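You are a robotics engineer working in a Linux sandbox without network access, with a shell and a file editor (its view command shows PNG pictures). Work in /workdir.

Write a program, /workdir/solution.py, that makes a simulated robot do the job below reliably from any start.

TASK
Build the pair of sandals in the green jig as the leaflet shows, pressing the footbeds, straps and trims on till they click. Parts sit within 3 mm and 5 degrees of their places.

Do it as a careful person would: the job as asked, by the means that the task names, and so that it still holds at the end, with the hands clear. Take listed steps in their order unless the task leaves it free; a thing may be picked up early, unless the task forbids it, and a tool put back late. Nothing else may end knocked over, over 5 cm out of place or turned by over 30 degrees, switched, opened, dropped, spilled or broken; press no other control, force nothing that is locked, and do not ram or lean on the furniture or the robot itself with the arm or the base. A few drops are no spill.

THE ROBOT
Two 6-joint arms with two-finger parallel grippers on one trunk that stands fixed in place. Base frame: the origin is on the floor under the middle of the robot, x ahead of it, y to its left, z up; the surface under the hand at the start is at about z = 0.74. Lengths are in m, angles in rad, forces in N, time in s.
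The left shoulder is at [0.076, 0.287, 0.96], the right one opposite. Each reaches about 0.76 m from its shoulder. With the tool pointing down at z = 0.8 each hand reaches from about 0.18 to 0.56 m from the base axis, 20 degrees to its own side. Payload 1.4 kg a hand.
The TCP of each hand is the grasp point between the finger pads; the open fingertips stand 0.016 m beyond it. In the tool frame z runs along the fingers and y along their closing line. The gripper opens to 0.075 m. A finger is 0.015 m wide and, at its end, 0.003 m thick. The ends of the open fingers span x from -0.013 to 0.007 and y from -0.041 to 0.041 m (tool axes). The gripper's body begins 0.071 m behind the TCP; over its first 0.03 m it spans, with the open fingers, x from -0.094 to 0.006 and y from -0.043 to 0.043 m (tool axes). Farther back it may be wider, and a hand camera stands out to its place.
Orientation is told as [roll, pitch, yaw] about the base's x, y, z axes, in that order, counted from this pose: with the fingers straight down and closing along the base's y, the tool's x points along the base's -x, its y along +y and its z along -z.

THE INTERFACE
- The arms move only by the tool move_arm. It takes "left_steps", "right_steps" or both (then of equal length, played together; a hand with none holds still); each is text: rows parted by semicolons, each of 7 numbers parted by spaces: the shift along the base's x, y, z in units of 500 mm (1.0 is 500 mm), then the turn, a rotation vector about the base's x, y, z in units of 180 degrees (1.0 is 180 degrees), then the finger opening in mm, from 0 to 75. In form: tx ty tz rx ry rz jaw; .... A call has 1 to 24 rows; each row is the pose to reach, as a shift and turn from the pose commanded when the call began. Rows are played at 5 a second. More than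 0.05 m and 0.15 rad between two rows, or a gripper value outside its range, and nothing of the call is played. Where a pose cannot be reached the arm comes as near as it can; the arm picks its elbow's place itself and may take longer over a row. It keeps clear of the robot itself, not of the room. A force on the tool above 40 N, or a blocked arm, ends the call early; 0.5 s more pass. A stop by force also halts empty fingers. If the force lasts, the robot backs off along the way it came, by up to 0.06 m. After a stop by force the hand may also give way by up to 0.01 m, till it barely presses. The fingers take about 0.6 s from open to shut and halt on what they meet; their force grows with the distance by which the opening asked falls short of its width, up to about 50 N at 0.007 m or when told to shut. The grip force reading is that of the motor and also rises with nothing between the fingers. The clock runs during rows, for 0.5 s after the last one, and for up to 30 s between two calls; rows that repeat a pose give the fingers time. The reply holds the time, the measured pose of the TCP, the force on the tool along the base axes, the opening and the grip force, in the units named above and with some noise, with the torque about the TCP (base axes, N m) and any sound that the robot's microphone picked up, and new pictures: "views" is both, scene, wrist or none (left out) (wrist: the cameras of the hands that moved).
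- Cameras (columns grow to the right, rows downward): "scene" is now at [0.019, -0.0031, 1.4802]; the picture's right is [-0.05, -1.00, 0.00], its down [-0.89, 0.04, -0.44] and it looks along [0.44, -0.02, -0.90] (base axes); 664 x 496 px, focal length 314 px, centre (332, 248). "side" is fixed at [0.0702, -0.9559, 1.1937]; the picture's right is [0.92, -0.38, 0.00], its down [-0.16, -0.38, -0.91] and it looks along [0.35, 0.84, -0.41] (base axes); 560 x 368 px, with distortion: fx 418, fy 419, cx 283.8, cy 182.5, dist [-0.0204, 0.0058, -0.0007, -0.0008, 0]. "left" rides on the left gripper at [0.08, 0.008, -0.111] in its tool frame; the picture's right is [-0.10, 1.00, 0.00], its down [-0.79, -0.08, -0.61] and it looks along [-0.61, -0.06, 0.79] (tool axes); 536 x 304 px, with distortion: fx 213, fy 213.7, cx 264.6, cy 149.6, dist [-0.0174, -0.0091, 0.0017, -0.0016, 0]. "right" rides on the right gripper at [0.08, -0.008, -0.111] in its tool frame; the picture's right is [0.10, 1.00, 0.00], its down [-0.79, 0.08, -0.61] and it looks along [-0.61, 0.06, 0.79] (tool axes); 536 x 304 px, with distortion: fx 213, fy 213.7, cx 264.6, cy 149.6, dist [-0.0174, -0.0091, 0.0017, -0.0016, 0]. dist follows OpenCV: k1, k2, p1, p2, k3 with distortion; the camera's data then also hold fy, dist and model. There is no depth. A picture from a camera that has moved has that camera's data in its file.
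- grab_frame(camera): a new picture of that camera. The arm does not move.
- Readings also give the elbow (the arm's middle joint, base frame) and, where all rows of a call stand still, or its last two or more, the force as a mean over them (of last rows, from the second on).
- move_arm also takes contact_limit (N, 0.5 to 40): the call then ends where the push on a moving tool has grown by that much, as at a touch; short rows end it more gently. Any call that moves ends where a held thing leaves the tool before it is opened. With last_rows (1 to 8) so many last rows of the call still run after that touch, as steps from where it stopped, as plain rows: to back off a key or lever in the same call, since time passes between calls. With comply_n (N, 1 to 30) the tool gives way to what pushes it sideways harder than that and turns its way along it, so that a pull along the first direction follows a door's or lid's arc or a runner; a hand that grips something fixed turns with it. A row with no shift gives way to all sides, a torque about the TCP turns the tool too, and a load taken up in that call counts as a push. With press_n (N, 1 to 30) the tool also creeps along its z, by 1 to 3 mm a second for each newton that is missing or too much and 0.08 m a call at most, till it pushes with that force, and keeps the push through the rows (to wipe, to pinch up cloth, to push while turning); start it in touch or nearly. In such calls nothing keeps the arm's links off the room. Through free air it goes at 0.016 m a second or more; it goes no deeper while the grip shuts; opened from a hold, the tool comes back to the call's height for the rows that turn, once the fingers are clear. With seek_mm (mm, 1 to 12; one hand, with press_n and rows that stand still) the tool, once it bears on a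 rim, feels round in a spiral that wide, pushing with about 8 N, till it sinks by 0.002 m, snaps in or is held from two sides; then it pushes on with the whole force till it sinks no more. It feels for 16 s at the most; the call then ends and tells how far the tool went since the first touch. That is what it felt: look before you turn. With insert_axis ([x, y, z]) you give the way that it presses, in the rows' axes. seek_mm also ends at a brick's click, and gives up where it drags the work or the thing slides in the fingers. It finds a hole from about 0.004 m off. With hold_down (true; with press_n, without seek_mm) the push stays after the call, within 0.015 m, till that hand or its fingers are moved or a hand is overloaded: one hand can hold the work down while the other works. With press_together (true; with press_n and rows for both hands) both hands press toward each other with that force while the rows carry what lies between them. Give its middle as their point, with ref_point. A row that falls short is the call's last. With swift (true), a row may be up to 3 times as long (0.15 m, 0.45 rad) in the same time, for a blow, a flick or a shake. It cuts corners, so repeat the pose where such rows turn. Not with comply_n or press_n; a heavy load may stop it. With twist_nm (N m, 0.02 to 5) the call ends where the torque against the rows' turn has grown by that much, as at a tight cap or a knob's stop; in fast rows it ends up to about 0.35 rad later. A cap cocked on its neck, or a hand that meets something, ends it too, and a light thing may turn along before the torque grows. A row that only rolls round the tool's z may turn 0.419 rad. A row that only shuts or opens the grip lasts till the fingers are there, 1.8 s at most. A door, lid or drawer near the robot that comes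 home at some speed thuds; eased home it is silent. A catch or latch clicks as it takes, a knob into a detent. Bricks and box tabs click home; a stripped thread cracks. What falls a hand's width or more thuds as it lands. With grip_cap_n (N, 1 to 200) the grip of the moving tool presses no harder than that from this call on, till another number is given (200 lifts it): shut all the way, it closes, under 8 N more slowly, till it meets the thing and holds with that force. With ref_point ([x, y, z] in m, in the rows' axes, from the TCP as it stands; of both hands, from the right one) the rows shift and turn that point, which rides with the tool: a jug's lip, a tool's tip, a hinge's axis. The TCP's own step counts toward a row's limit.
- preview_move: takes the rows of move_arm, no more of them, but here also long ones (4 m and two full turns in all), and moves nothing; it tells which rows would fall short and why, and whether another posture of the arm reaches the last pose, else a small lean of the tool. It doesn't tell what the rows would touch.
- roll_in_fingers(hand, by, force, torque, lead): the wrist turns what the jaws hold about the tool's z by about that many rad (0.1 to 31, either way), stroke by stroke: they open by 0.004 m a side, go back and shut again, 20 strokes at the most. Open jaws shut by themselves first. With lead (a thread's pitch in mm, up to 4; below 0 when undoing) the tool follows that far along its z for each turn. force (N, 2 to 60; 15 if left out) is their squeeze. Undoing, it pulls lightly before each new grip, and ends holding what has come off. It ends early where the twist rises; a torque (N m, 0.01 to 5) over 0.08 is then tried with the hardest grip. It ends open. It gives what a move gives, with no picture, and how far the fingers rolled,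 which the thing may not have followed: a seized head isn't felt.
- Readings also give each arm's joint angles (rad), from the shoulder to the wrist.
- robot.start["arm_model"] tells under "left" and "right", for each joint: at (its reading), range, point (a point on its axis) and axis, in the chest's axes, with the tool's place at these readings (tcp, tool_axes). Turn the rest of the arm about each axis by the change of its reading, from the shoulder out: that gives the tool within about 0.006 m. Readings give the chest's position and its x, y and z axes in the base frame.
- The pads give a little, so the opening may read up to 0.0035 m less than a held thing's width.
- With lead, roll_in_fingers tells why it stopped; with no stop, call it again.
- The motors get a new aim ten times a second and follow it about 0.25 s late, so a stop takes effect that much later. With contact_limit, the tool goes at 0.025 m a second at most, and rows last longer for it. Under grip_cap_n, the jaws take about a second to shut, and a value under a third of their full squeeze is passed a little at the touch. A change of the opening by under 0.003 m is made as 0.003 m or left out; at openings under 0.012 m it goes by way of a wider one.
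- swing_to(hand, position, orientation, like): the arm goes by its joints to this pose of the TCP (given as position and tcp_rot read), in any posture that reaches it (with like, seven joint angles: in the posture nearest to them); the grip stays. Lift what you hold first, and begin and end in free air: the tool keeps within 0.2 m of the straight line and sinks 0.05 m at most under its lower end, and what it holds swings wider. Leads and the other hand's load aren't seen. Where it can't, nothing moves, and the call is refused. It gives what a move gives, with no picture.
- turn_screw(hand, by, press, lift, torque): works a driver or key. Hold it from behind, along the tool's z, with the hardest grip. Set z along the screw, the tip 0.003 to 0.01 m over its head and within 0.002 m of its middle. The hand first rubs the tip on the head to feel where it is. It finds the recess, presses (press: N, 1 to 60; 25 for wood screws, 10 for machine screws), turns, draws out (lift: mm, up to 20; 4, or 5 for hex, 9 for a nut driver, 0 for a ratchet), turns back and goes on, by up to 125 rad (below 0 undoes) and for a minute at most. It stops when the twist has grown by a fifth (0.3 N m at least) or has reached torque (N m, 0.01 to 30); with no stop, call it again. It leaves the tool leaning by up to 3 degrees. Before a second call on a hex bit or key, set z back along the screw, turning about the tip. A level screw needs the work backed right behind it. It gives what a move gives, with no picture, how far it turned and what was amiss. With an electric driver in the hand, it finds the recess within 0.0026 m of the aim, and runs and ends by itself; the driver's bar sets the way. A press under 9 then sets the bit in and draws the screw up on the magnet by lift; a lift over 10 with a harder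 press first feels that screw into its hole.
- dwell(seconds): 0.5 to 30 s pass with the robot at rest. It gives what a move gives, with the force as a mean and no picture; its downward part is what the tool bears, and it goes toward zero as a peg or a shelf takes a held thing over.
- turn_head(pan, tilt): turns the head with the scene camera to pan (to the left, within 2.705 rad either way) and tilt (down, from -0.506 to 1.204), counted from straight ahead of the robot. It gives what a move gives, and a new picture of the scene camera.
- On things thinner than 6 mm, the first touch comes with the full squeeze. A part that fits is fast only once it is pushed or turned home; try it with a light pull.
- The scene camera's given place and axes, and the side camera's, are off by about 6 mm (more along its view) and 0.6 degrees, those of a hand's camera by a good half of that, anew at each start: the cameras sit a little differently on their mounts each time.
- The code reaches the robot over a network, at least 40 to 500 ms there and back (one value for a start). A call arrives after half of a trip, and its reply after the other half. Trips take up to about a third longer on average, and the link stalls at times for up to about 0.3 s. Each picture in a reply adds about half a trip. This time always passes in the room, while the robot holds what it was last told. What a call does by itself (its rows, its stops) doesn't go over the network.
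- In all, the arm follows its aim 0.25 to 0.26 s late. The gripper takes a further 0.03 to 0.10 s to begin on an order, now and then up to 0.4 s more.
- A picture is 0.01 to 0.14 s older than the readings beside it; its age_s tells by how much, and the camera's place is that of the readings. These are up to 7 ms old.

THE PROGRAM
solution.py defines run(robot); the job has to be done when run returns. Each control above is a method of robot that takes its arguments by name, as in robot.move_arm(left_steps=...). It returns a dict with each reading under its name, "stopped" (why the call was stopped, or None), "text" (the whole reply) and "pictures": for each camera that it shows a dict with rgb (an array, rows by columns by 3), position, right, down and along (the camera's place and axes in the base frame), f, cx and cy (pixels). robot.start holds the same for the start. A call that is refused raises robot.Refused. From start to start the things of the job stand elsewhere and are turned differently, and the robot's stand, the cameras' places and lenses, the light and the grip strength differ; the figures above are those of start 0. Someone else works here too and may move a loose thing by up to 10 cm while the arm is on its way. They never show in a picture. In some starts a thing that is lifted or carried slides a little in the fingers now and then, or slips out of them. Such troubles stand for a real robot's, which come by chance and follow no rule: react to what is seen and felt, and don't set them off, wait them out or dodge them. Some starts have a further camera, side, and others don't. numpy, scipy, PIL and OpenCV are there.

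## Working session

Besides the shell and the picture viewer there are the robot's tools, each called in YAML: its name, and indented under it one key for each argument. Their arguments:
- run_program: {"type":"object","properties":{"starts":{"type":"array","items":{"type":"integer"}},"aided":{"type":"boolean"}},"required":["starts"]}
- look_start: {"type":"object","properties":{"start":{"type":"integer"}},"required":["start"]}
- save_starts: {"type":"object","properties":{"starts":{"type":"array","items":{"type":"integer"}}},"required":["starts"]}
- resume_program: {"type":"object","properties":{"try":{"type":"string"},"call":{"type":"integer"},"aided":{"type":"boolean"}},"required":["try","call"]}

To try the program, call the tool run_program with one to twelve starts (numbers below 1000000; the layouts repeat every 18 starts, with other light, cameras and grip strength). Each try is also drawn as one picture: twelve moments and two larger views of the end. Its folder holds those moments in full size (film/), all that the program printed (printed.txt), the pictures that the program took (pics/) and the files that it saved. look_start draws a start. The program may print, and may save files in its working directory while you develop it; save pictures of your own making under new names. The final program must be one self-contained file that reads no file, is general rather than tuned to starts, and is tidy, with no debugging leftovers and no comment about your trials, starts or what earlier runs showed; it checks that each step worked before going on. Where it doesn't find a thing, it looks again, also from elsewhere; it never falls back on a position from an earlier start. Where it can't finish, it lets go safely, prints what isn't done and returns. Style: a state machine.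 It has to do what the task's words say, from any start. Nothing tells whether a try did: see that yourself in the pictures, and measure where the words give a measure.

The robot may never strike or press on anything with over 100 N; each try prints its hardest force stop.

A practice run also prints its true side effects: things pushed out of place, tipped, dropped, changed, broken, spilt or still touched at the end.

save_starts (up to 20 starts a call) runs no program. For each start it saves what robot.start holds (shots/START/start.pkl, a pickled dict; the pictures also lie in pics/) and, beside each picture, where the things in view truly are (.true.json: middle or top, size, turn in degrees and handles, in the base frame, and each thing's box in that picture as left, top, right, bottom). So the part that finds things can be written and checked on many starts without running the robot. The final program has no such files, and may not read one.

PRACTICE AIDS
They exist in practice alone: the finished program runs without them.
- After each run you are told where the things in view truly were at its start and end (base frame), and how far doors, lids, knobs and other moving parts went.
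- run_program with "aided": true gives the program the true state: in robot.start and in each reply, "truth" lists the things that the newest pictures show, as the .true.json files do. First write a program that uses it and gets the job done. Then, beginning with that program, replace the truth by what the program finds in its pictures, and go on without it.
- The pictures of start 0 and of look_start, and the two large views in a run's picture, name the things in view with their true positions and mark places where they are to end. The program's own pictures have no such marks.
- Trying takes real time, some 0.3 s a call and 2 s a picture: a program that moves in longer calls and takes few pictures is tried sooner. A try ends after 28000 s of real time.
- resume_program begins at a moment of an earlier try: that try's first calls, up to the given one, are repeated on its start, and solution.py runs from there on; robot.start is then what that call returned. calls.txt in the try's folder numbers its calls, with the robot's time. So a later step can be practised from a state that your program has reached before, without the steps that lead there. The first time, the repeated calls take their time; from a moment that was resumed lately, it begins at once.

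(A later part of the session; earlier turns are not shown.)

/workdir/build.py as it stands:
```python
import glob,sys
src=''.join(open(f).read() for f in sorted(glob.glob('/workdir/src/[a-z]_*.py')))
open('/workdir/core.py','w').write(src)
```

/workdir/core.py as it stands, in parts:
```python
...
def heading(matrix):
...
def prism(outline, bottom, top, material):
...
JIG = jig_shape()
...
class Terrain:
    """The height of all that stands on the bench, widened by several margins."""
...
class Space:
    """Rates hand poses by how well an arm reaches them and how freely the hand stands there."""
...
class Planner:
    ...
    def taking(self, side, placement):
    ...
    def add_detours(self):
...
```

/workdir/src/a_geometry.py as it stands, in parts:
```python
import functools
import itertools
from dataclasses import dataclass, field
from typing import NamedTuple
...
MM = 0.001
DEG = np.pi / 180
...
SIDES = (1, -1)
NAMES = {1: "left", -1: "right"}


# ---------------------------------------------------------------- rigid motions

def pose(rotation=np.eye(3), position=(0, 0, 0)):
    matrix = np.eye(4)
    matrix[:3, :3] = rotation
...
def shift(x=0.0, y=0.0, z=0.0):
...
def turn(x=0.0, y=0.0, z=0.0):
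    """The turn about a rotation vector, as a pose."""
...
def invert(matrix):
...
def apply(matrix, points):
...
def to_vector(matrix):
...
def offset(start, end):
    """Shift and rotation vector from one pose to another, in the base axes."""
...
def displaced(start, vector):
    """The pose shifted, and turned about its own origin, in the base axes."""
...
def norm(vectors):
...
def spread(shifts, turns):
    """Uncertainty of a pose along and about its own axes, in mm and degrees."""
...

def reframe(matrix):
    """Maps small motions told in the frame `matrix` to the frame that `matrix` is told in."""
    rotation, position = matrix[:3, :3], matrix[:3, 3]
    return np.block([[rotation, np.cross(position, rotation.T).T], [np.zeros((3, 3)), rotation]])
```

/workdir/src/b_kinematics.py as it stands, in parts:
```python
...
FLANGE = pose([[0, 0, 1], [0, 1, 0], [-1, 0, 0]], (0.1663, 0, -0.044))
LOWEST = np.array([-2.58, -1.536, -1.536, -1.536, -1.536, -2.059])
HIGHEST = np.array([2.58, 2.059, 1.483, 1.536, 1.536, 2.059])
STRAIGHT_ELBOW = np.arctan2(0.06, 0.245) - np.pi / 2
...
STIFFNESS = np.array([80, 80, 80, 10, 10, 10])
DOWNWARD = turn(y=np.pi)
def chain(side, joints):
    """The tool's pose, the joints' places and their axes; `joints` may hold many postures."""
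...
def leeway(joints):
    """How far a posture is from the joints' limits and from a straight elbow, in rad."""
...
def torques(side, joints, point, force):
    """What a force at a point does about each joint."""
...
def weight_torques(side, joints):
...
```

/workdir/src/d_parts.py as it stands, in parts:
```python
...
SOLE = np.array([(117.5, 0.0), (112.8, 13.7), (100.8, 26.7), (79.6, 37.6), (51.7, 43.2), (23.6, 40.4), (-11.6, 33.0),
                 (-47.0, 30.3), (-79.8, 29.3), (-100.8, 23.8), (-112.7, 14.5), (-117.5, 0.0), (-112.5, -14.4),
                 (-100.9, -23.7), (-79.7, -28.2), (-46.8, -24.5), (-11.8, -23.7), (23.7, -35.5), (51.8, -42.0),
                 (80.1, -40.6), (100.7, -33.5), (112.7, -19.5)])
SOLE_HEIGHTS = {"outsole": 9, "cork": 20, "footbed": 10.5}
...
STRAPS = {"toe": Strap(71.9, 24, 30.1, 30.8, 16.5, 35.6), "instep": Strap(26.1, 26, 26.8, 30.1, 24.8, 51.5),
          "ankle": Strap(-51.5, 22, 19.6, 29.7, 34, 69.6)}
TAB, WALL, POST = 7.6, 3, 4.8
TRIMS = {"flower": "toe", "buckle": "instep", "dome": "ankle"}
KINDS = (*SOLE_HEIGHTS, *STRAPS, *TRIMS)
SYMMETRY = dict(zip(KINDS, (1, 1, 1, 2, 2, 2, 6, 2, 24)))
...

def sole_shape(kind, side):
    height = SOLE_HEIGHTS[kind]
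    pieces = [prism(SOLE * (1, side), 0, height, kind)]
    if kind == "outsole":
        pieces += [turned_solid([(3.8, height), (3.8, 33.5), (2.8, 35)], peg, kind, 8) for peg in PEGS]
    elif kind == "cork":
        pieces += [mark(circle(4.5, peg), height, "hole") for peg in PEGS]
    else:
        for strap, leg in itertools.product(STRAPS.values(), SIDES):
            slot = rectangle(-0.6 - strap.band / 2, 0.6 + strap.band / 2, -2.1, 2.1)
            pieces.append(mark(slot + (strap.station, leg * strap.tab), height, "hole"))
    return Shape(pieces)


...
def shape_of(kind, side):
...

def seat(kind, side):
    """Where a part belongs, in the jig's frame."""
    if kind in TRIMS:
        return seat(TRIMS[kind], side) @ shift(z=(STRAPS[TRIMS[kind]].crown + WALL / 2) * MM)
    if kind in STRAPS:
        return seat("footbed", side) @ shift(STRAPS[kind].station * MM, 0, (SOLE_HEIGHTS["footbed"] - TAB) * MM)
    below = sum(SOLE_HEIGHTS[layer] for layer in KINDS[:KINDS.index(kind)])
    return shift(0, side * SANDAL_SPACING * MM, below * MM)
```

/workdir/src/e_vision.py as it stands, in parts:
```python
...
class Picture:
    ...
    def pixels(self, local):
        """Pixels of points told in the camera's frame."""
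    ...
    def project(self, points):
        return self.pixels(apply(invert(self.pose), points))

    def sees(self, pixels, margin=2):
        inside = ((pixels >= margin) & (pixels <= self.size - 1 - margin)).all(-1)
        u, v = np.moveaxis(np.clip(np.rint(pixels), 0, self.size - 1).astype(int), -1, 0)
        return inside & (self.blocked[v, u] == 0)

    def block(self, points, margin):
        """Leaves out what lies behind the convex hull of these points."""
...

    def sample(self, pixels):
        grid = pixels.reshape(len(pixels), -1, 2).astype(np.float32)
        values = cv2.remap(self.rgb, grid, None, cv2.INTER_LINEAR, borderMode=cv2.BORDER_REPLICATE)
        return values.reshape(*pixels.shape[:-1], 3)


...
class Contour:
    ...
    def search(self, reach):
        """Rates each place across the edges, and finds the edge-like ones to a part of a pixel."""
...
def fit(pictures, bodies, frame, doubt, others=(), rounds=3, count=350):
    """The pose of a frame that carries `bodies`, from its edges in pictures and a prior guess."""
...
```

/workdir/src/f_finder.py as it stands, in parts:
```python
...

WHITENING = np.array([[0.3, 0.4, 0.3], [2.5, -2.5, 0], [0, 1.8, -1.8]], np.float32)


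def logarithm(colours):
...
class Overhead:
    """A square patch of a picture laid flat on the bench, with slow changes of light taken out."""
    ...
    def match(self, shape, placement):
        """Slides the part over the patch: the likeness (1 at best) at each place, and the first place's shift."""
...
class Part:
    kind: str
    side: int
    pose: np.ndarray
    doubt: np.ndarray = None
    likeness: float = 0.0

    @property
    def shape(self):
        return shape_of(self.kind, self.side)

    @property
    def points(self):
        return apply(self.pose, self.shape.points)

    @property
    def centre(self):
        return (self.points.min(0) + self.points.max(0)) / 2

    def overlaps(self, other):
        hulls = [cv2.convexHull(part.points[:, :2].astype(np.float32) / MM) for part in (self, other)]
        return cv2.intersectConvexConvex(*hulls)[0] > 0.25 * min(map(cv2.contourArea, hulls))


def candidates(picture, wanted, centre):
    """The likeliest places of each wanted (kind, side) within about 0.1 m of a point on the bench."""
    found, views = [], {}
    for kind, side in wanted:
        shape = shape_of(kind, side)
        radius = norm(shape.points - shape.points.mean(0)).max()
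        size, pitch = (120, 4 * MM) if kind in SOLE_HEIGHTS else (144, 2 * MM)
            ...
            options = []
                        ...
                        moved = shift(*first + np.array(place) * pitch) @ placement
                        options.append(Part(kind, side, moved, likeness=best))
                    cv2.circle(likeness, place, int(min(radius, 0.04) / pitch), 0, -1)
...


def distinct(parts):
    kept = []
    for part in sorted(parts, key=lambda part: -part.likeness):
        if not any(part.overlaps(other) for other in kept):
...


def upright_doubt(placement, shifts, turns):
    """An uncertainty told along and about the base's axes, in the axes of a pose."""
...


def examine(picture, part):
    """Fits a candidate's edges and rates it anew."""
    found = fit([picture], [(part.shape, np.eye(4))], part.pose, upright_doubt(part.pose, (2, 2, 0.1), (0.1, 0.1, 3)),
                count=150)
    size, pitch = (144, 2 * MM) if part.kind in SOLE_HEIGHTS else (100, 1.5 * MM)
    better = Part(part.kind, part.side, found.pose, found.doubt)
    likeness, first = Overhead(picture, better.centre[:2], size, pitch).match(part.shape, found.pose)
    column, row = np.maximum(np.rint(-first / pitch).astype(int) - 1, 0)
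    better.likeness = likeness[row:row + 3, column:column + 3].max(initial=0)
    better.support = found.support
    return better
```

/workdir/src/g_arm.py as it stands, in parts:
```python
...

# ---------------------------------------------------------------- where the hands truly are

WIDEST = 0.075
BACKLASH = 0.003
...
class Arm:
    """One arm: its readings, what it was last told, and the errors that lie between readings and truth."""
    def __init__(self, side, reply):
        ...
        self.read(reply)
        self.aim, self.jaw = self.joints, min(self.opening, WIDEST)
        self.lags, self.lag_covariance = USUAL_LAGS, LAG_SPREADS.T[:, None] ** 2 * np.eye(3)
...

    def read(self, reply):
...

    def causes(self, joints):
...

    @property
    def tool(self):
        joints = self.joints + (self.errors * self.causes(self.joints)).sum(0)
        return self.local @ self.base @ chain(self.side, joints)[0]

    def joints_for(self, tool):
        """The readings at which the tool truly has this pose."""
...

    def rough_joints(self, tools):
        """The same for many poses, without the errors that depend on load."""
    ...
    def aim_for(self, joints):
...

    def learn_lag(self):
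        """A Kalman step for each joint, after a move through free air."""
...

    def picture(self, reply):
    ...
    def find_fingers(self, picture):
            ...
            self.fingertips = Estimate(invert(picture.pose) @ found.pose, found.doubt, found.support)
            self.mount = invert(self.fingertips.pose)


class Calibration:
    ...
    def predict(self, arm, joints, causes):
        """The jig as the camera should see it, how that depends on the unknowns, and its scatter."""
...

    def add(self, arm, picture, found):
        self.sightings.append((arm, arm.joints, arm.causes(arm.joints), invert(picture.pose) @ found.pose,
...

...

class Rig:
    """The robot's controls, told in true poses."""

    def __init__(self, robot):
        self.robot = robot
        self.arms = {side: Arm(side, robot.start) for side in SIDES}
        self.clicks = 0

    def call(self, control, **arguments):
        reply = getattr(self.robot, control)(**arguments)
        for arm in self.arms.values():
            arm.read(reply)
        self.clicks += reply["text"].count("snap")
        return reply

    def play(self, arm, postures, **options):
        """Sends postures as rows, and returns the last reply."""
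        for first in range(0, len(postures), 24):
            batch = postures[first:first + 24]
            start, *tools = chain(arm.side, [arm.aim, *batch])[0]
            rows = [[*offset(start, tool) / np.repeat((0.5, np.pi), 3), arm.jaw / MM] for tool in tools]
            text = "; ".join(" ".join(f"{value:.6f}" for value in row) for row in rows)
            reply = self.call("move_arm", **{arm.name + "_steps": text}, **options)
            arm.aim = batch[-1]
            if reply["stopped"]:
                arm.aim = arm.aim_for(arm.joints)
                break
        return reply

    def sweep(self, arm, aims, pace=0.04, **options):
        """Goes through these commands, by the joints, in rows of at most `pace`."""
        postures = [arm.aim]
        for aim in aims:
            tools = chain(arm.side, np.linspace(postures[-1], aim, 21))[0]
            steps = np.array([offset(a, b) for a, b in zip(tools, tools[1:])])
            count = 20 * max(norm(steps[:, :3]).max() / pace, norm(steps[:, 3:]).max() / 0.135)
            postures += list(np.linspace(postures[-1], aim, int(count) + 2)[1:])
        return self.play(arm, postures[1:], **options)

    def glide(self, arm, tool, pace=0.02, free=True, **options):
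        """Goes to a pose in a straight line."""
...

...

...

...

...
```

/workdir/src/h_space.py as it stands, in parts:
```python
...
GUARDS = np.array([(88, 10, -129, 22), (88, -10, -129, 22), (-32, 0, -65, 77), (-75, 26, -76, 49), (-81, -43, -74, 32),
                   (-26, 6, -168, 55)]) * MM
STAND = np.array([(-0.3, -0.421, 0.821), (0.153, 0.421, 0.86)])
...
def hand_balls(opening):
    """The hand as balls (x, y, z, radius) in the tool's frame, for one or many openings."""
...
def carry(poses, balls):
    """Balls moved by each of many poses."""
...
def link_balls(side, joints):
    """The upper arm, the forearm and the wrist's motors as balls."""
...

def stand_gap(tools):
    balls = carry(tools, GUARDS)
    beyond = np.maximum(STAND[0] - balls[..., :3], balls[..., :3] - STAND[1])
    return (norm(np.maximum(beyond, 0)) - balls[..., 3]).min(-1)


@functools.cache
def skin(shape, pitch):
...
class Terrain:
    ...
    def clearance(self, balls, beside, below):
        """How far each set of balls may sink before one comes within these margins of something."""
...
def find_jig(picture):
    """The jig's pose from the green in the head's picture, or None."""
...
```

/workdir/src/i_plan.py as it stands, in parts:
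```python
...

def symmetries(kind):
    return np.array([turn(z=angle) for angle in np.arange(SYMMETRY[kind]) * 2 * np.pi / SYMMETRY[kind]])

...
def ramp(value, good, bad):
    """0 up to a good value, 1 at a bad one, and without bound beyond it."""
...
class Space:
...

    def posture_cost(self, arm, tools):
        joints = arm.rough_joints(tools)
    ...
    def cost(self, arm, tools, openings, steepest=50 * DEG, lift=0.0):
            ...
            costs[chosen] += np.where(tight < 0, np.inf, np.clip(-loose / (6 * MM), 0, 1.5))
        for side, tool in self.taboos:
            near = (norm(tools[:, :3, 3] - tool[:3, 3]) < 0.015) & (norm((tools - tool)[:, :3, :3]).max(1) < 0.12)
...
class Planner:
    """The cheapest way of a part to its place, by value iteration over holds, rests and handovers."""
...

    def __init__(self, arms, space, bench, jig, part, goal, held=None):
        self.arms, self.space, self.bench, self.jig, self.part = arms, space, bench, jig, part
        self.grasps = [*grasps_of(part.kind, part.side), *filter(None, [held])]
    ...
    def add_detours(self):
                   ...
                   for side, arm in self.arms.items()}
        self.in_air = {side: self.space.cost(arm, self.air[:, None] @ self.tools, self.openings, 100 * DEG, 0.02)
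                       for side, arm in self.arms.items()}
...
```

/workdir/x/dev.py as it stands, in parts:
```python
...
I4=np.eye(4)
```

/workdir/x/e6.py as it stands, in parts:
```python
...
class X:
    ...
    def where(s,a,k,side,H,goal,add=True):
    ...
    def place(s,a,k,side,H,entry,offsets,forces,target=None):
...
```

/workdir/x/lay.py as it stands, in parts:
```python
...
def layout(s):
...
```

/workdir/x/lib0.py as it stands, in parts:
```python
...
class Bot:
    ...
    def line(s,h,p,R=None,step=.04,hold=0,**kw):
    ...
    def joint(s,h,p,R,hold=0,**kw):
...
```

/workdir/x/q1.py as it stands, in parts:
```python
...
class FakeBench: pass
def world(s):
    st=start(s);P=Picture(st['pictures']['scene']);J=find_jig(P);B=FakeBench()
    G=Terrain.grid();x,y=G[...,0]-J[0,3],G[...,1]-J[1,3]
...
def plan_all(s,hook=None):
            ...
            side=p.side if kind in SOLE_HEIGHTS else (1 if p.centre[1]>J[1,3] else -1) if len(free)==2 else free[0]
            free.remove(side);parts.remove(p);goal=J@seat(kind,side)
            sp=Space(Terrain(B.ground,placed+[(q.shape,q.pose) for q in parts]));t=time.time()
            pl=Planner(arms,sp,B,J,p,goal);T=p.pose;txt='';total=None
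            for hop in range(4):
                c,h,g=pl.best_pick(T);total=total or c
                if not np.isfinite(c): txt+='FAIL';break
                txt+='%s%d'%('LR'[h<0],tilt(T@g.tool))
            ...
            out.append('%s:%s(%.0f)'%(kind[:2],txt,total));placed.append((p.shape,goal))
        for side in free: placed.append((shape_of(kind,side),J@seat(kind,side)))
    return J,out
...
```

```bash
cd /workdir
python3 - <<'EOF'
def sub(f,*pairs):
    s=open(f).read()
    for a,b in pairs:
        assert s.count(a)==1,(f,a,s.count(a))
        s=s.replace(a,b)
    open(f,'w').write(s)
open('/workdir/ed.py','w').write('''def sub(f,*pairs):
    f='/workdir/'+f;s=open(f).read()
    for a,b in pairs:
        assert s.count(a)==1,(f,a,s.count(a))
        s=s.replace(a,b)
    open(f,'w').write(s)
def cut(f,a,b,new):
    f='/workdir/'+f;s=open(f).read();assert s.count(a)==1,(a,s.count(a));i=s.index(a);j=s.index(b,i+1) if b else len(s)
    open(f,'w').write(s[:i]+new+s[j:])
''')
from ed import *
sub('src/a_geometry.py',('import functools','import copy\nimport functools'),('from dataclasses import dataclass, field','from dataclasses import dataclass'),
 ('NAMES = {1: "left", -1: "right"}\n','''NAMES = {1: "left", -1: "right"}
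SAME = np.eye(4)


class Trouble(Exception):
    """A step did not go as it should."""
'''),
 ('''def reframe(matrix):''','''def upright_spread(placement, shifts, turns):
    """The same, told along and about the base's axes."""
    return reframe(pose(placement[:3, :3].T)) @ spread(shifts, turns)


def reframe(matrix):'''))
sub('src/b_kinematics.py',('-1.536, -1.536, -2.059])','-1.536, -1.35, -2.059])'),('1.536, 1.536, 2.059])','1.536, 1.35, 2.059])'))
cut('src/d_parts.py','def seat(kind, side):',None,'''def seat(kind):
    """Where a part belongs, in the frame of its sandal's outsole."""
    if kind in TRIMS:
        return seat(TRIMS[kind]) @ shift(z=(STRAPS[TRIMS[kind]].crown + WALL / 2) * MM)
    if kind in STRAPS:
        return seat("footbed") @ shift(STRAPS[kind].station * MM, 0, (SOLE_HEIGHTS["footbed"] - TAB) * MM)
    return shift(z=sum(SOLE_HEIGHTS[layer] for layer in KINDS[:KINDS.index(kind)]) * MM)


def symmetries(kind):
    return np.array([turn(z=angle) for angle in np.arange(SYMMETRY[kind]) * 2 * np.pi / SYMMETRY[kind]])


def misfit(kind, due, actual):
    """Shift and turn from one pose of a part to the nearest pose that looks like another."""
    return min((to_vector(invert(due) @ actual @ symmetry) for symmetry in symmetries(kind)),
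               key=lambda vector: norm(vector[3:]))
''')
sub('src/d_parts.py',('''def sole_shape(kind, side):
    height = SOLE_HEIGHTS[kind]
    pieces = [prism(SOLE * (1, side), 0, height, kind)]''','''def sole_shape(kind, side, squeeze=1.0):
    height = SOLE_HEIGHTS[kind]
    pieces = [prism(SOLE * (1, side * squeeze), 0, height, kind)]'''))
sub('src/e_vision.py',('''    def sample(self, pixels):''','''    def without(self, bodies):
        """A copy in which these bodies are left out."""
        other = copy.copy(self)
        other.blocked = self.blocked.copy()
        for shape, placement in bodies:
            other.block(apply(placement, shape.points), 3)
        return other

    def grain(self, point):
        """The size of a pixel at a point."""
        return apply(invert(self.pose), point)[2] / self.focal[0]

    def sample(self, pixels):'''),
('''        return self.pixels(apply(invert(self.pose), points))

''','''        return self.pixels(apply(invert(self.pose), points))

    def shows(self, points, margin=4):
        local = apply(invert(self.pose), points)
        return self.sees(self.pixels(local), margin) & (local[..., 2] > 0.03)

'''))
s=open('src/g_arm.py').read();i=s.index('\n\n# ---------------------------------------------------------------- where');h=s[:i];open('src/g_arm.py','w').write(s[i:])
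open('src/e_vision.py','a').write(h)
cut('src/f_finder.py','def upright_doubt',None,'''def examine(picture, part):
    """Fits a candidate's edges, and rates it by these and by its likeness."""
    found = fit([picture], [(part.shape, SAME)], part.pose, upright_spread(part.pose, (2, 2, 0.1), (0.1, 0.1, 3)),
                count=150)
    size, pitch = (144, 2 * MM) if part.kind in SOLE_HEIGHTS else (100, 1.5 * MM)
    better = Part(part.kind, part.side, found.pose, grain=picture.grain(part.centre))
    likeness, first = Overhead(picture, better.centre[:2], size, pitch).match(part.shape, found.pose)
    column, row = np.maximum(np.rint(-first / pitch).astype(int) - 1, 0)
    better.score = (likeness[row:row + 3, column:column + 3].max(initial=0) + found.support) / 2
    return better


def find_parts(picture, wanted, centres):
    """The parts that a picture shows near these points on the bench."""
    found = [part for centre in centres for part in candidates(picture, wanted, centre)]
    found = [examine(picture, part) for identity in wanted
             for part in distinct([part for part in found if part.identity == identity])[:6]]
    return distinct([part for part in found if part.score > PASS_MARKS[part.kind]
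                     and picture.shows(part.points).mean() > 0.4
                     and (part.grain < 1.8 * MM or part.kind not in TRIMS)])
''')
sub('src/f_finder.py',('''    doubt: np.ndarray = None
    likeness: float = 0.0
''','''    score: float = 0.0
    grain: float = 0.0

    @property
    def identity(self):
        return self.kind, self.side
'''),('likeness=best','best'),('-part.likeness','-part.score + 40 * part.grain'),
('''[0, 1.8, -1.8]], np.float32)
''','''[0, 1.8, -1.8]], np.float32)
PASS_MARKS = dict(zip(KINDS, (0.6, 0.6, 0.6, 0.62, 0.58, 0.6, 0.6, 0.5, 0.6)))
'''))
cut('src/g_arm.py','class Rig:',None,'''class Rig:
    """The robot's controls, told in true poses."""

    def __init__(self, robot):
        self.robot = robot
        self.arms = {side: Arm(side, robot.start) for side in SIDES}
        self.snaps = 0

    def call(self, control, **arguments):
        reply = getattr(self.robot, control)(**arguments)
        for arm in self.arms.values():
            arm.read(reply)
        self.snaps += reply["text"].count("snap")
        return reply

    def play(self, arm, postures, **options):
        """Sends postures as rows."""
        for batch in np.array_split(postures, (len(postures) + 23) // 24):
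            start, *tools = chain(arm.side, [arm.aim, *batch])[0]
            rows = [[*offset(start, tool) / np.repeat((0.5, np.pi), 3), arm.jaw / MM] for tool in tools]
            text = "; ".join(" ".join(f"{value:.6f}" for value in row) for row in rows)
            stopped = self.call("move_arm", **{arm.name + "_steps": text}, **options)["stopped"]
            arm.aim = batch[-1]
            if stopped:
                arm.adrift = True
                raise Trouble(f"the {arm.name} arm was stopped: {stopped}")

    def sweep(self, arm, aims, pace=0.04):
        """Goes through these commands, by the joints, in rows of at most `pace`."""
        postures = [arm.aim]
        for aim in aims:
            tools = chain(arm.side, np.linspace(postures[-1], aim, 21))[0]
            steps = np.array([offset(a, b) for a, b in zip(tools, tools[1:])])
            count = 20 * max(norm(steps[:, :3]).max() / pace, norm(steps[:, 3:]).max() / 0.135)
            postures += list(np.linspace(postures[-1], aim, int(count) + 2)[1:])
        self.play(arm, postures[1:])

    def arrive(self, arm):
        """Checks a move through free air, and learns from it."""
        if abs(arm.aim - arm.aim_for(arm.joints)).max() > 0.05:
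            arm.adrift = True
            raise Trouble(f"the {arm.name} arm fell short of its aim")
        arm.learn_lag()

    def glide(self, arm, tool, pace=0.02, free=True):
        """Goes to a pose in a straight line."""
        start = arm.tool
        way = offset(start, tool)
        shares = np.linspace(0, 1, int(max(norm(way[:3]) / 0.02, norm(way[3:]) / 0.1)) + 2)[1:]
        self.sweep(arm, [arm.aim_for(arm.joints_for(displaced(start, way * share))) for share in shares], pace)
        if free:
            self.arrive(arm)

    def steer(self, arm, tool, across=1 * MM, upright=2 * MM, tries=3, pace=0.02):
        """Glides to a pose, and corrects till it is near enough."""
        for _ in range(tries):
            self.glide(arm, tool, pace)
            miss = offset(arm.tool, tool)
            if norm(miss[:2]) < across and abs(miss[2]) < upright:
                break

    def grip(self, arm, opening, force=200):
        arm.jaw = min(opening, WIDEST)
        self.play(arm, [arm.aim] * 3, grip_cap_n=force)

    def bear_down(self, arm, tool, force, pace=0.008):
        """Pushes straight down on what the hand rests on, with the hand kept over this pose."""
        tool = shift(z=arm.tool[2, 3] - tool[2, 3]) @ tool
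        arm.load = arm.torques(arm.joints, force)
        joints = arm.joints_for(tool)
        self.sweep(arm, [arm.pushing_aim(joints, np.zeros(6), force)], pace)

    def feel_around(self, arm, tool, radius, force):
        """Leans on the work and circles outward from a pose, so that a held part drops into its place."""
        turns = np.arange(19)
        ring = np.exp(2j * np.pi * turns / 6.5) * radius * (0.35 + 0.65 * (turns + 1) / len(turns))
        slack, before, aims = arm.slack, arm.joints, []
        for row, point in enumerate([0, 0, 0, *ring, 0, 0]):
            joints = arm.joints_for(shift(point.real, point.imag) @ tool)
            slack, before = np.clip(slack + (joints - before) / BACKLASH, -1, 1), joints
            aims.append(arm.pushing_aim(joints, slack, force * min(row / 2, 1)))
        self.play(arm, aims)

    def take_stock(self, arm):
        """Sets the command anew, where a stop has left it unknown."""
        arm.load = np.zeros(6)
        reading = chain(arm.side, arm.aim_for(arm.joints))[0]
        angles = Rotation.from_matrix((reading @ DOWNWARD)[:3, :3]).as_euler("xyz")
        arm.aim, arm.adrift = arm.aim_for(arm.joints), False
        self.call("swing_to", hand=arm.name, position=reading[:3, 3].tolist(), orientation=angles.tolist())

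    def look(self, arm):
        return arm.picture(self.robot.grab_frame(camera=arm.name))
''')
sub('src/g_arm.py',('''    def learn_lag(self):''','''    def torques(self, joints, force):
        """What an upward force on the fingertips does about each joint."""
        return torques(self.side, joints, apply(chain(self.side, joints)[0], (0, 0, 0.008)), (0, 0, force))

    def pushing_aim(self, joints, slack, force):
        """The command that makes the hand push straight down in this posture."""
        lag = (self.lags * [np.ones(6), weight_torques(self.side, joints), slack]).sum(0)
        return joints + lag - self.torques(joints, force) / STIFFNESS

    def balls(self, joints):
        """The links and the hand in one or many postures."""
        tools = self.base @ chain(self.side, joints + self.errors[0])[0]
        return np.concatenate([link_balls(self.side, joints), carry(tools, hand_balls(self.jaw or self.opening))], -2)

    def learn_lag(self):'''),
('self.aim, self.jaw = self.joints, min(self.opening, WIDEST)','self.aim, self.jaw, self.adrift = self.joints, min(self.opening, WIDEST), False'),
('''    def joints_for(self, tool):''','''    @property
    def fingers(self):
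        return fingers(self.tool, self.opening)

    def joints_for(self, tool):'''),
('''            self.mount = invert(self.fingertips.pose)
''','''            self.mount = invert(self.fingertips.pose)
        self.view = picture.without(fingers(picture.pose @ self.fingertips.pose, self.opening))
'''),
('''    def add(self, arm, picture, found):''','''    def gain(self, arm, joints):
        """How much a look from this posture would tell."""
        _, slopes, scatter = self.predict(arm, joints, arm.causes(joints))
        noise = scatter + spread(0.5, 0.2) ** 2
        return np.linalg.slogdet(slopes @ self.covariance @ slopes.T + noise)[1] - np.linalg.slogdet(noise)[1]

    def add(self, arm, picture, found):'''))
sub('src/h_space.py',('''def stand_gap(tools):
    balls = carry(tools, GUARDS)
    beyond = np.maximum(STAND[0] - balls[..., :3], balls[..., :3] - STAND[1])''','''def stand_gap(balls, rim=0.0):
    beyond = np.maximum(STAND[0] - balls[..., :3], balls[..., :3] - STAND[1] - (0, 0, rim))'''))
cut('src/i_plan.py','def symmetries','@functools.cache','')
cut('src/i_plan.py','    def posture_cost','        for side, tool in self.taboos','''    def cost(self, arm, tools, openings, steepest=52 * DEG, airborne=False, spare=0.0):
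        """A hand comes to a pose from above, or along its fingers if the pose is airborne."""
        shape = tools.shape[:-2]
        tools, openings = tools.reshape(-1, 4, 4), np.broadcast_to(openings, shape).ravel()
        costs = 1.5 * ramp(np.arccos(np.clip(-tools[:, 2, 2], -1, 1)), 0, steepest)
        for back, weight in ((0, 2), (self.HOVER, 1)):
            left = np.isfinite(costs)
            poses = tools[left] @ shift(z=-back) if airborne else shift(z=back) @ tools[left]
            joints = arm.rough_joints(poses)
            costs[left] += (weight * ramp(leeway(joints), 0.15, 0.02)
                            + ramp(stand_gap(carry(poses, GUARDS)), 0.025 + spare, 0.007 + spare)
                            + ramp(-arm.side * joints[:, 0], *(0.7, 0.95) if airborne else (1.1, 1.45)))
        left = np.flatnonzero(np.isfinite(costs))
        for chosen in np.array_split(left, len(left) // 5000 + 1):
            balls, margin = carry(tools[chosen], hand_balls(openings[chosen])), 0.05 * self.DEPTHS + spare
            tight = self.terrain.clearance(balls, margin + 2 * MM, margin - 1 * MM)
            margin = margin + 0.07 * self.DEPTHS
            loose = self.terrain.clearance(balls, margin + 6 * MM, margin - 2 * MM)
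            costs[chosen] += np.where(tight < 0, np.inf, np.clip(-loose / (6 * MM), 0, 1.5))
''')
sub('src/i_plan.py',('self.openings, 100 * DEG, 0.02)','self.openings, 95 * DEG, True, 0.02)'),('arms, space, bench, jig, part, goal, held=None','arms, space, bench, part, goal, held=None'),
('self.arms, self.space, self.bench, self.jig, self.part = arms, space, bench, jig, part','self.arms, self.space, self.bench, self.part = arms, space, bench, part'))
sub('x/q1.py',('Planner(arms,sp,B,J,p,goal)','Planner(arms,sp,B,p,goal)'),('goal=J@seat(kind,side)','goal=J@shift(y=side*.0581)@seat(kind)'),('(shape_of(kind,side),J@seat(kind,side))','(shape_of(kind,side),J@shift(y=side*.0581)@seat(kind))'),
("J=find_jig(P);B=FakeBench()","f=fit([P],[(p.shape,p.pose) for p in layout(s)],I4,reframe(P.pose)@spread((6,6,10),.6),count=900);P.pose=invert(f.pose)@P.pose;J=find_jig(P);B=FakeBench()"))
EOF
python3 build.py; cd x; export OMP_NUM_THREADS=1 OPENBLAS_NUM_THREADS=1; (python3 q1.py 0 1 2 3 4 5 6 7 8 > /tmp/qa.txt 2>&1 &); python3 q1.py 9 10 11 12 13 14 15 16 17 > /tmp/qb.txt 2>&1; sleep 20; cat /tmp/qa.txt /tmp/qb.txt | python3 -c "
import sys,re
for l in sys.stdin:
    h,*r=re.split(r'(?<=s) (?=ou:)',l.strip(),maxsplit=1)
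    print(h,' | '.join(x for x in (r[0].split(' | ') if r else []) if 'inf' in x or int(re.search(r'\((\d+)\)',x)[1])>(11 if x[:2] in('to','in','an') else 4)))"; df -h /workdir | tail -1; ls ../runs/016_start3/pics | head -4
```

```text
0 [450. -30.] 11s an:L8 r8 L14 p36/45 f8(14) | bu:FAIL(inf)
1 [500.  20.] 5s to:L0 p38/45 r8 L27 f27(15)
/workdir/x/q1.py:11: RuntimeWarning: invalid value encountered in arccos 
tilt=lambda T:np.degrees(np.arccos(-T[2,2])) 
Traceback (most recent call last): 
File "/workdir/x/q1.py", line 37, in <module> 
t=time.time();J,out=plan_all(s);print(s,(J[:2,3]*1000).round(),'%.0fs'%(time.time()-t),' | '.join(out),flush=True) 
~~~~~~~~^^^ 
File "/workdir/x/q1.py", line 26, in plan_all 
st=pl.next_step(h,g);txt+=' %s%d'%(st.action[0],tilt(st.pose@g.tool)) 
~~~~~~~^~~~~~~~~~~~~~~~~~~~~~~~~~~~~~~~~~~~ 
ValueError: cannot convert float NaN to integer 
/workdir/x/q1.py:11: RuntimeWarning: invalid value encountered in arccos 
tilt=lambda T:np.degrees(np.arccos(-T[2,2])) 
Traceback (most recent call last): 
File "/workdir/x/q1.py", line 37, in <module> 
t=time.time();J,out=plan_all(s);print(s,(J[:2,3]*1000).round(),'%.0fs'%(time.time()-t),' | '.join(out),flush=True) 
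~~~~~~~~^^^ 
File "/workdir/x/q1.py", line 24, in plan_all 
txt+='%s%d'%('LR'[h<0],tilt(T@g.tool)) 
~~~~~~^~~~~~~~~~~~~~~~~~~~~~~~~~~ 
ValueError: cannot convert float NaN to integer 
/dev/vda        252G  2.6G   79G   4% /
102_right.json
102_right.png
107_right.json
107_right.png
```

```bash
cd /workdir/x; sed -i 's/np.arccos(-T\[2,2\])/np.arccos(np.clip(-T[2,2],-1,1))/' q1.py; cat > qa.sh <<'EOF'
cd /workdir; python3 build.py; cd x; export OMP_NUM_THREADS=1 OPENBLAS_NUM_THREADS=1; python3 q1.py 0 1 2 3 4 5 6 7 8 > /tmp/qa.txt 2>&1 & python3 q1.py 9 10 11 12 13 14 15 16 17 > /tmp/qb.txt 2>&1; wait; cat /tmp/qa.txt /tmp/qb.txt | python3 -c "
import sys,re
for l in sys.stdin:
    h,*r=re.split(r'(?<=s) (?=ou:)',l.strip(),maxsplit=1)
    print(h,' | '.join(x for x in (r[0].split(' | ') if r else []) if 'inf' in x or int(re.search(r'\((\d+)\)',x)[1])>(11 if x[:2] in('to','in','an') else 4)))"
EOF
sed -i "s/txt+='FAIL'/txt+='FAIL%s'%(T[:2,3]*1000).round()/" q1.py; bash qa.sh
```

```text
0 [450. -30.] 9s an:L8 r8 L14 p36/45 f8(14) | bu:FAIL[ 293. -115.](inf)
1 [500.  20.] 5s to:L0 p38/45 r8 L27 f27(15)
2 [450.  20.] 7s ou:FAIL[509. 184.](inf)
3 [451.  20.] 7s 
4 [550.  70.] 10s ou:FAIL[600. 278.](inf) | ou:FAIL[ 576. -116.](inf) | co:L44 r44 L29 f29(11) | co:R19 r19 L44 f44(9) | to:R0 p55/80 f45(12) | an:L42 p87/20 r0 L8 f8(16) | fl:R44 f44(6)
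5 [450.  70.] 12s ou:FAIL[530. 258.](inf) | co:L29 r29 L10 f10(7) | fo:L29 r29 L10 f10(7) | to:L0 r0 R0 p44/36 f8(14)
6 [450. -30.] 6s 
7 [500. -80.] 6s to:R0 r0 L0 p38/36 f18(15)
8 [451.  20.] 6s 
9 [401. -80.] 9s in:L8 r8 L0 p38/45 f8(14) | an:L18 r17 L14 p36/45 f8(14) | bu:FAIL[ 223. -119.](inf)
10 [400.  70.] 8s in:L26 r26 R0 p44/36 f8(15) | fl:FAIL[245.  -5.](inf) | bu:FAIL[ 183. -249.](inf) | bu:FAIL[251. 210.](inf)
11 [550. -31.] 8s co:L29 r29 L37 f37(10) | fo:FAIL[627. 485.](inf) | to:L0 r0 R14 p54/78 f45(18) | in:R0 p44/63 r18 R27 f27(16) | fl:L44 f44(6)
12 [350. -30.] 14s co:R0 r0 R0 f0(6) | co:L0 r0 L9 f10(6) | fo:R0 r0 R9 f10(6) | fl:FAIL[179. 279.](inf) | bu:FAIL[ 193. -149.](inf) | bu:FAIL[180.  12.](inf)
13 [500.  20.] 6s 
Traceback (most recent call last): 
File "/workdir/x/q1.py", line 37, in <module> 
t=time.time();J,out=plan_all(s);print(s,(J[:2,3]*1000).round(),'%.0fs'%(time.time()-t),' | '.join(out),flush=True) 
~~~~~~~~^^^ 
File "/workdir/x/q1.py", line 13, in plan_all 
J,B,arms,parts=world(s);placed=[(JIG,J)];out=[] 
~~~~~^^^ 
File "/workdir/x/q1.py", line 6, in world 
G=Terrain.grid();x,y=G[...,0]-J[0,3],G[...,1]-J[1,3] 
~^^^^^ 
TypeError: 'NoneType' object is not subscriptable 
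```

```bash
cd /workdir/x; cat > q5.py <<'EOF'
from q1 import *
def why(s,kind,xy):
    J,B,arms,parts=world(s);p=min([q for q in parts if q.kind==kind],key=lambda q:norm(q.pose[:2,3]*1000-xy))
    rest=[q for q in parts if q is not p and KINDS.index(q.kind)>=KINDS.index(kind)]
    placed=[(JIG,J)]+[(shape_of(k,sd),J@shift(y=sd*.0581)@seat(k)) for k in KINDS[:KINDS.index(kind)] for sd in SIDES]
    sp=Space(Terrain(B.ground,placed+[(q.shape,q.pose) for q in rest]));print('==',s,kind,xy,'yaw %.0f'%np.degrees(heading(p.pose)))
    for side in ([p.side] if kind in SOLE_HEIGHTS else SIDES):
        pl=Planner(arms,sp,B,p,J@shift(y=side*.0581)@seat(kind))
        print(' goal',side,'fits',[np.isfinite(pl.values[h]).sum() for h in SIDES])
    for h in SIDES:
        T=p.pose@pl.tools;q=arms[h].rough_joints(T);b=carry(T,hand_balls(pl.openings));m=.05*sp.DEPTHS
        a=np.minimum(leeway(q),leeway(arms[h].rough_joints(shift(z=.05)@T)))>.02;st=np.minimum(stand_gap(carry(T,GUARDS)),stand_gap(carry(shift(z=.05)@T,GUARDS)));c=sp.terrain.clearance(b,m+.002,m-.001)>0
        print(' arm',h,'reach',a.sum(),'+stand',(a&(st>.007)).sum(),'best stand %.3f'%st[a].max(initial=-1),'+terrain',(a&c).sum(),'all',np.isfinite(pl.taking(h,p.pose)).sum())
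    pl.add_detours();print(' spots',len(pl.spots),[[np.isfinite(c).any(1).sum() for c in pl.choices[h]] for h in SIDES])
for a in [(0,'buckle',(293,-115)),(2,'outsole',(509,184)),(4,'outsole',(600,278)),(4,'outsole',(576,-116)),(5,'outsole',(530,258)),(9,'buckle',(223,-119)),(10,'flower',(245,-5)),(10,'buckle',(183,-249)),(10,'buckle',(251,210)),(11,'footbed',(627,485)),(12,'flower',(179,279)),(12,'buckle',(193,-149)),(12,'buckle',(180,12))]: why(*a)
EOF
OMP_NUM_THREADS=1 python3 q5.py | sed 's/np.int64//g;s/[()]//g' | tr '\n' ';' | sed 's/==/\n/g'
```

```text
 0 buckle 293, -115 yaw 179; goal 1 fits [20, 12]; goal -1 fits [8, 26]; arm 1 reach 15 +stand 9 best stand 0.064 +terrain 6 all 0; arm -1 reach 17 +stand 13 best stand 0.100 +terrain 4 all 0; spots 700 [[2, 367, 0], [2, 400, 0]];
 2 outsole 509, 184 yaw 175; goal 1 fits [30, 18]; arm 1 reach 18 +stand 18 best stand 0.265 +terrain 0 all 0; arm -1 reach 0 +stand 0 best stand -1.000 +terrain 0 all 0; spots 28 [[1, 17, 0], [1, 13, 0]];
 4 outsole 600, 278 yaw 172; goal 1 fits [22, 2]; arm 1 reach 10 +stand 10 best stand 0.331 +terrain 10 all 10; arm -1 reach 0 +stand 0 best stand -1.000 +terrain 0 all 0; spots 15 [[1, 8, 0], [1, 0, 0]];
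 4 outsole 576, -116 yaw -178; goal -1 fits [16, 14]; arm 1 reach 0 +stand 0 best stand -1.000 +terrain 0 all 0; arm -1 reach 10 +stand 10 best stand 0.308 +terrain 10 all 10; spots 13 [[1, 5, 0], [1, 9, 0]];
 5 outsole 530, 258 yaw -164; goal 1 fits [30, 14]; arm 1 reach 18 +stand 18 best stand 0.289 +terrain 12 all 12; arm -1 reach 0 +stand 0 best stand -1.000 +terrain 0 all 0; spots 68 [[1, 10, 0], [1, 36, 0]];
 9 buckle 223, -119 yaw 24; goal 1 fits [20, 24]; goal -1 fits [6, 28]; arm 1 reach 22 +stand 4 best stand 0.042 +terrain 13 all 0; arm -1 reach 20 +stand 4 best stand 0.042 +terrain 13 all 0; spots 700 [[2, 379, 0], [2, 398, 0]];
 10 flower 245, -5 yaw -57; goal 1 fits [48, 0]; goal -1 fits [42, 30]; arm 1 reach 32 +stand 15 best stand 0.058 +terrain 9 all 0; arm -1 reach 32 +stand 15 best stand 0.058 +terrain 9 all 0; spots 700 [[6, 402, 0], [6, 408, 0]];
 10 buckle 183, -249 yaw -48; goal 1 fits [28, 8]; goal -1 fits [20, 20]; arm 1 reach 6 +stand 0 best stand -0.003 +terrain 6 all 0; arm -1 reach 15 +stand 0 best stand -0.003 +terrain 15 all 0; spots 700 [[2, 371, 0], [2, 388, 0]];
 10 buckle 251, 210 yaw -111; goal 1 fits [28, 8]; goal -1 fits [20, 20]; arm 1 reach 19 +stand 11 best stand 0.062 +terrain 3 all 0; arm -1 reach 4 +stand 4 best stand 0.020 +terrain 0 all 0; spots 700 [[2, 373, 0], [2, 387, 0]];
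 11 footbed 627, 485 yaw -65; goal 1 fits [18, 14]; arm 1 reach 0 +stand 0 best stand -1.000 +terrain 0 all 0; arm -1 reach 0 +stand 0 best stand -1.000 +terrain 0 all 0; spots 700 [[1, 391, 0], [1, 280, 0]];
 12 flower 179, 279 yaw -113; goal 1 fits [48, 42]; goal -1 fits [18, 48]; arm 1 reach 19 +stand 0 best stand 0.003 +terrain 19 all 0; arm -1 reach 5 +stand 0 best stand -0.047 +terrain 5 all 0; spots 700 [[6, 371, 0], [6, 398, 0]];
 12 buckle 193, -149 yaw 60; goal 1 fits [26, 24]; goal -1 fits [16, 30]; arm 1 reach 12 +stand 0 best stand -0.009 +terrain 5 all 0; arm -1 reach 19 +stand 1 best stand 0.014 +terrain 11 all 0; spots 700 [[2, 348, 0], [2, 384, 0]];
 12 buckle 180, 12 yaw -129; goal 1 fits [26, 24]; goal -1 fits [16, 30]; arm 1 reach 20 +stand 0 best stand -0.004 +terrain 11 all 0; arm -1 reach 21 +stand 0 best stand -0.004 +terrain 10 all 0; spots 700 [[2, 348, 0], [2, 384, 0]];
```

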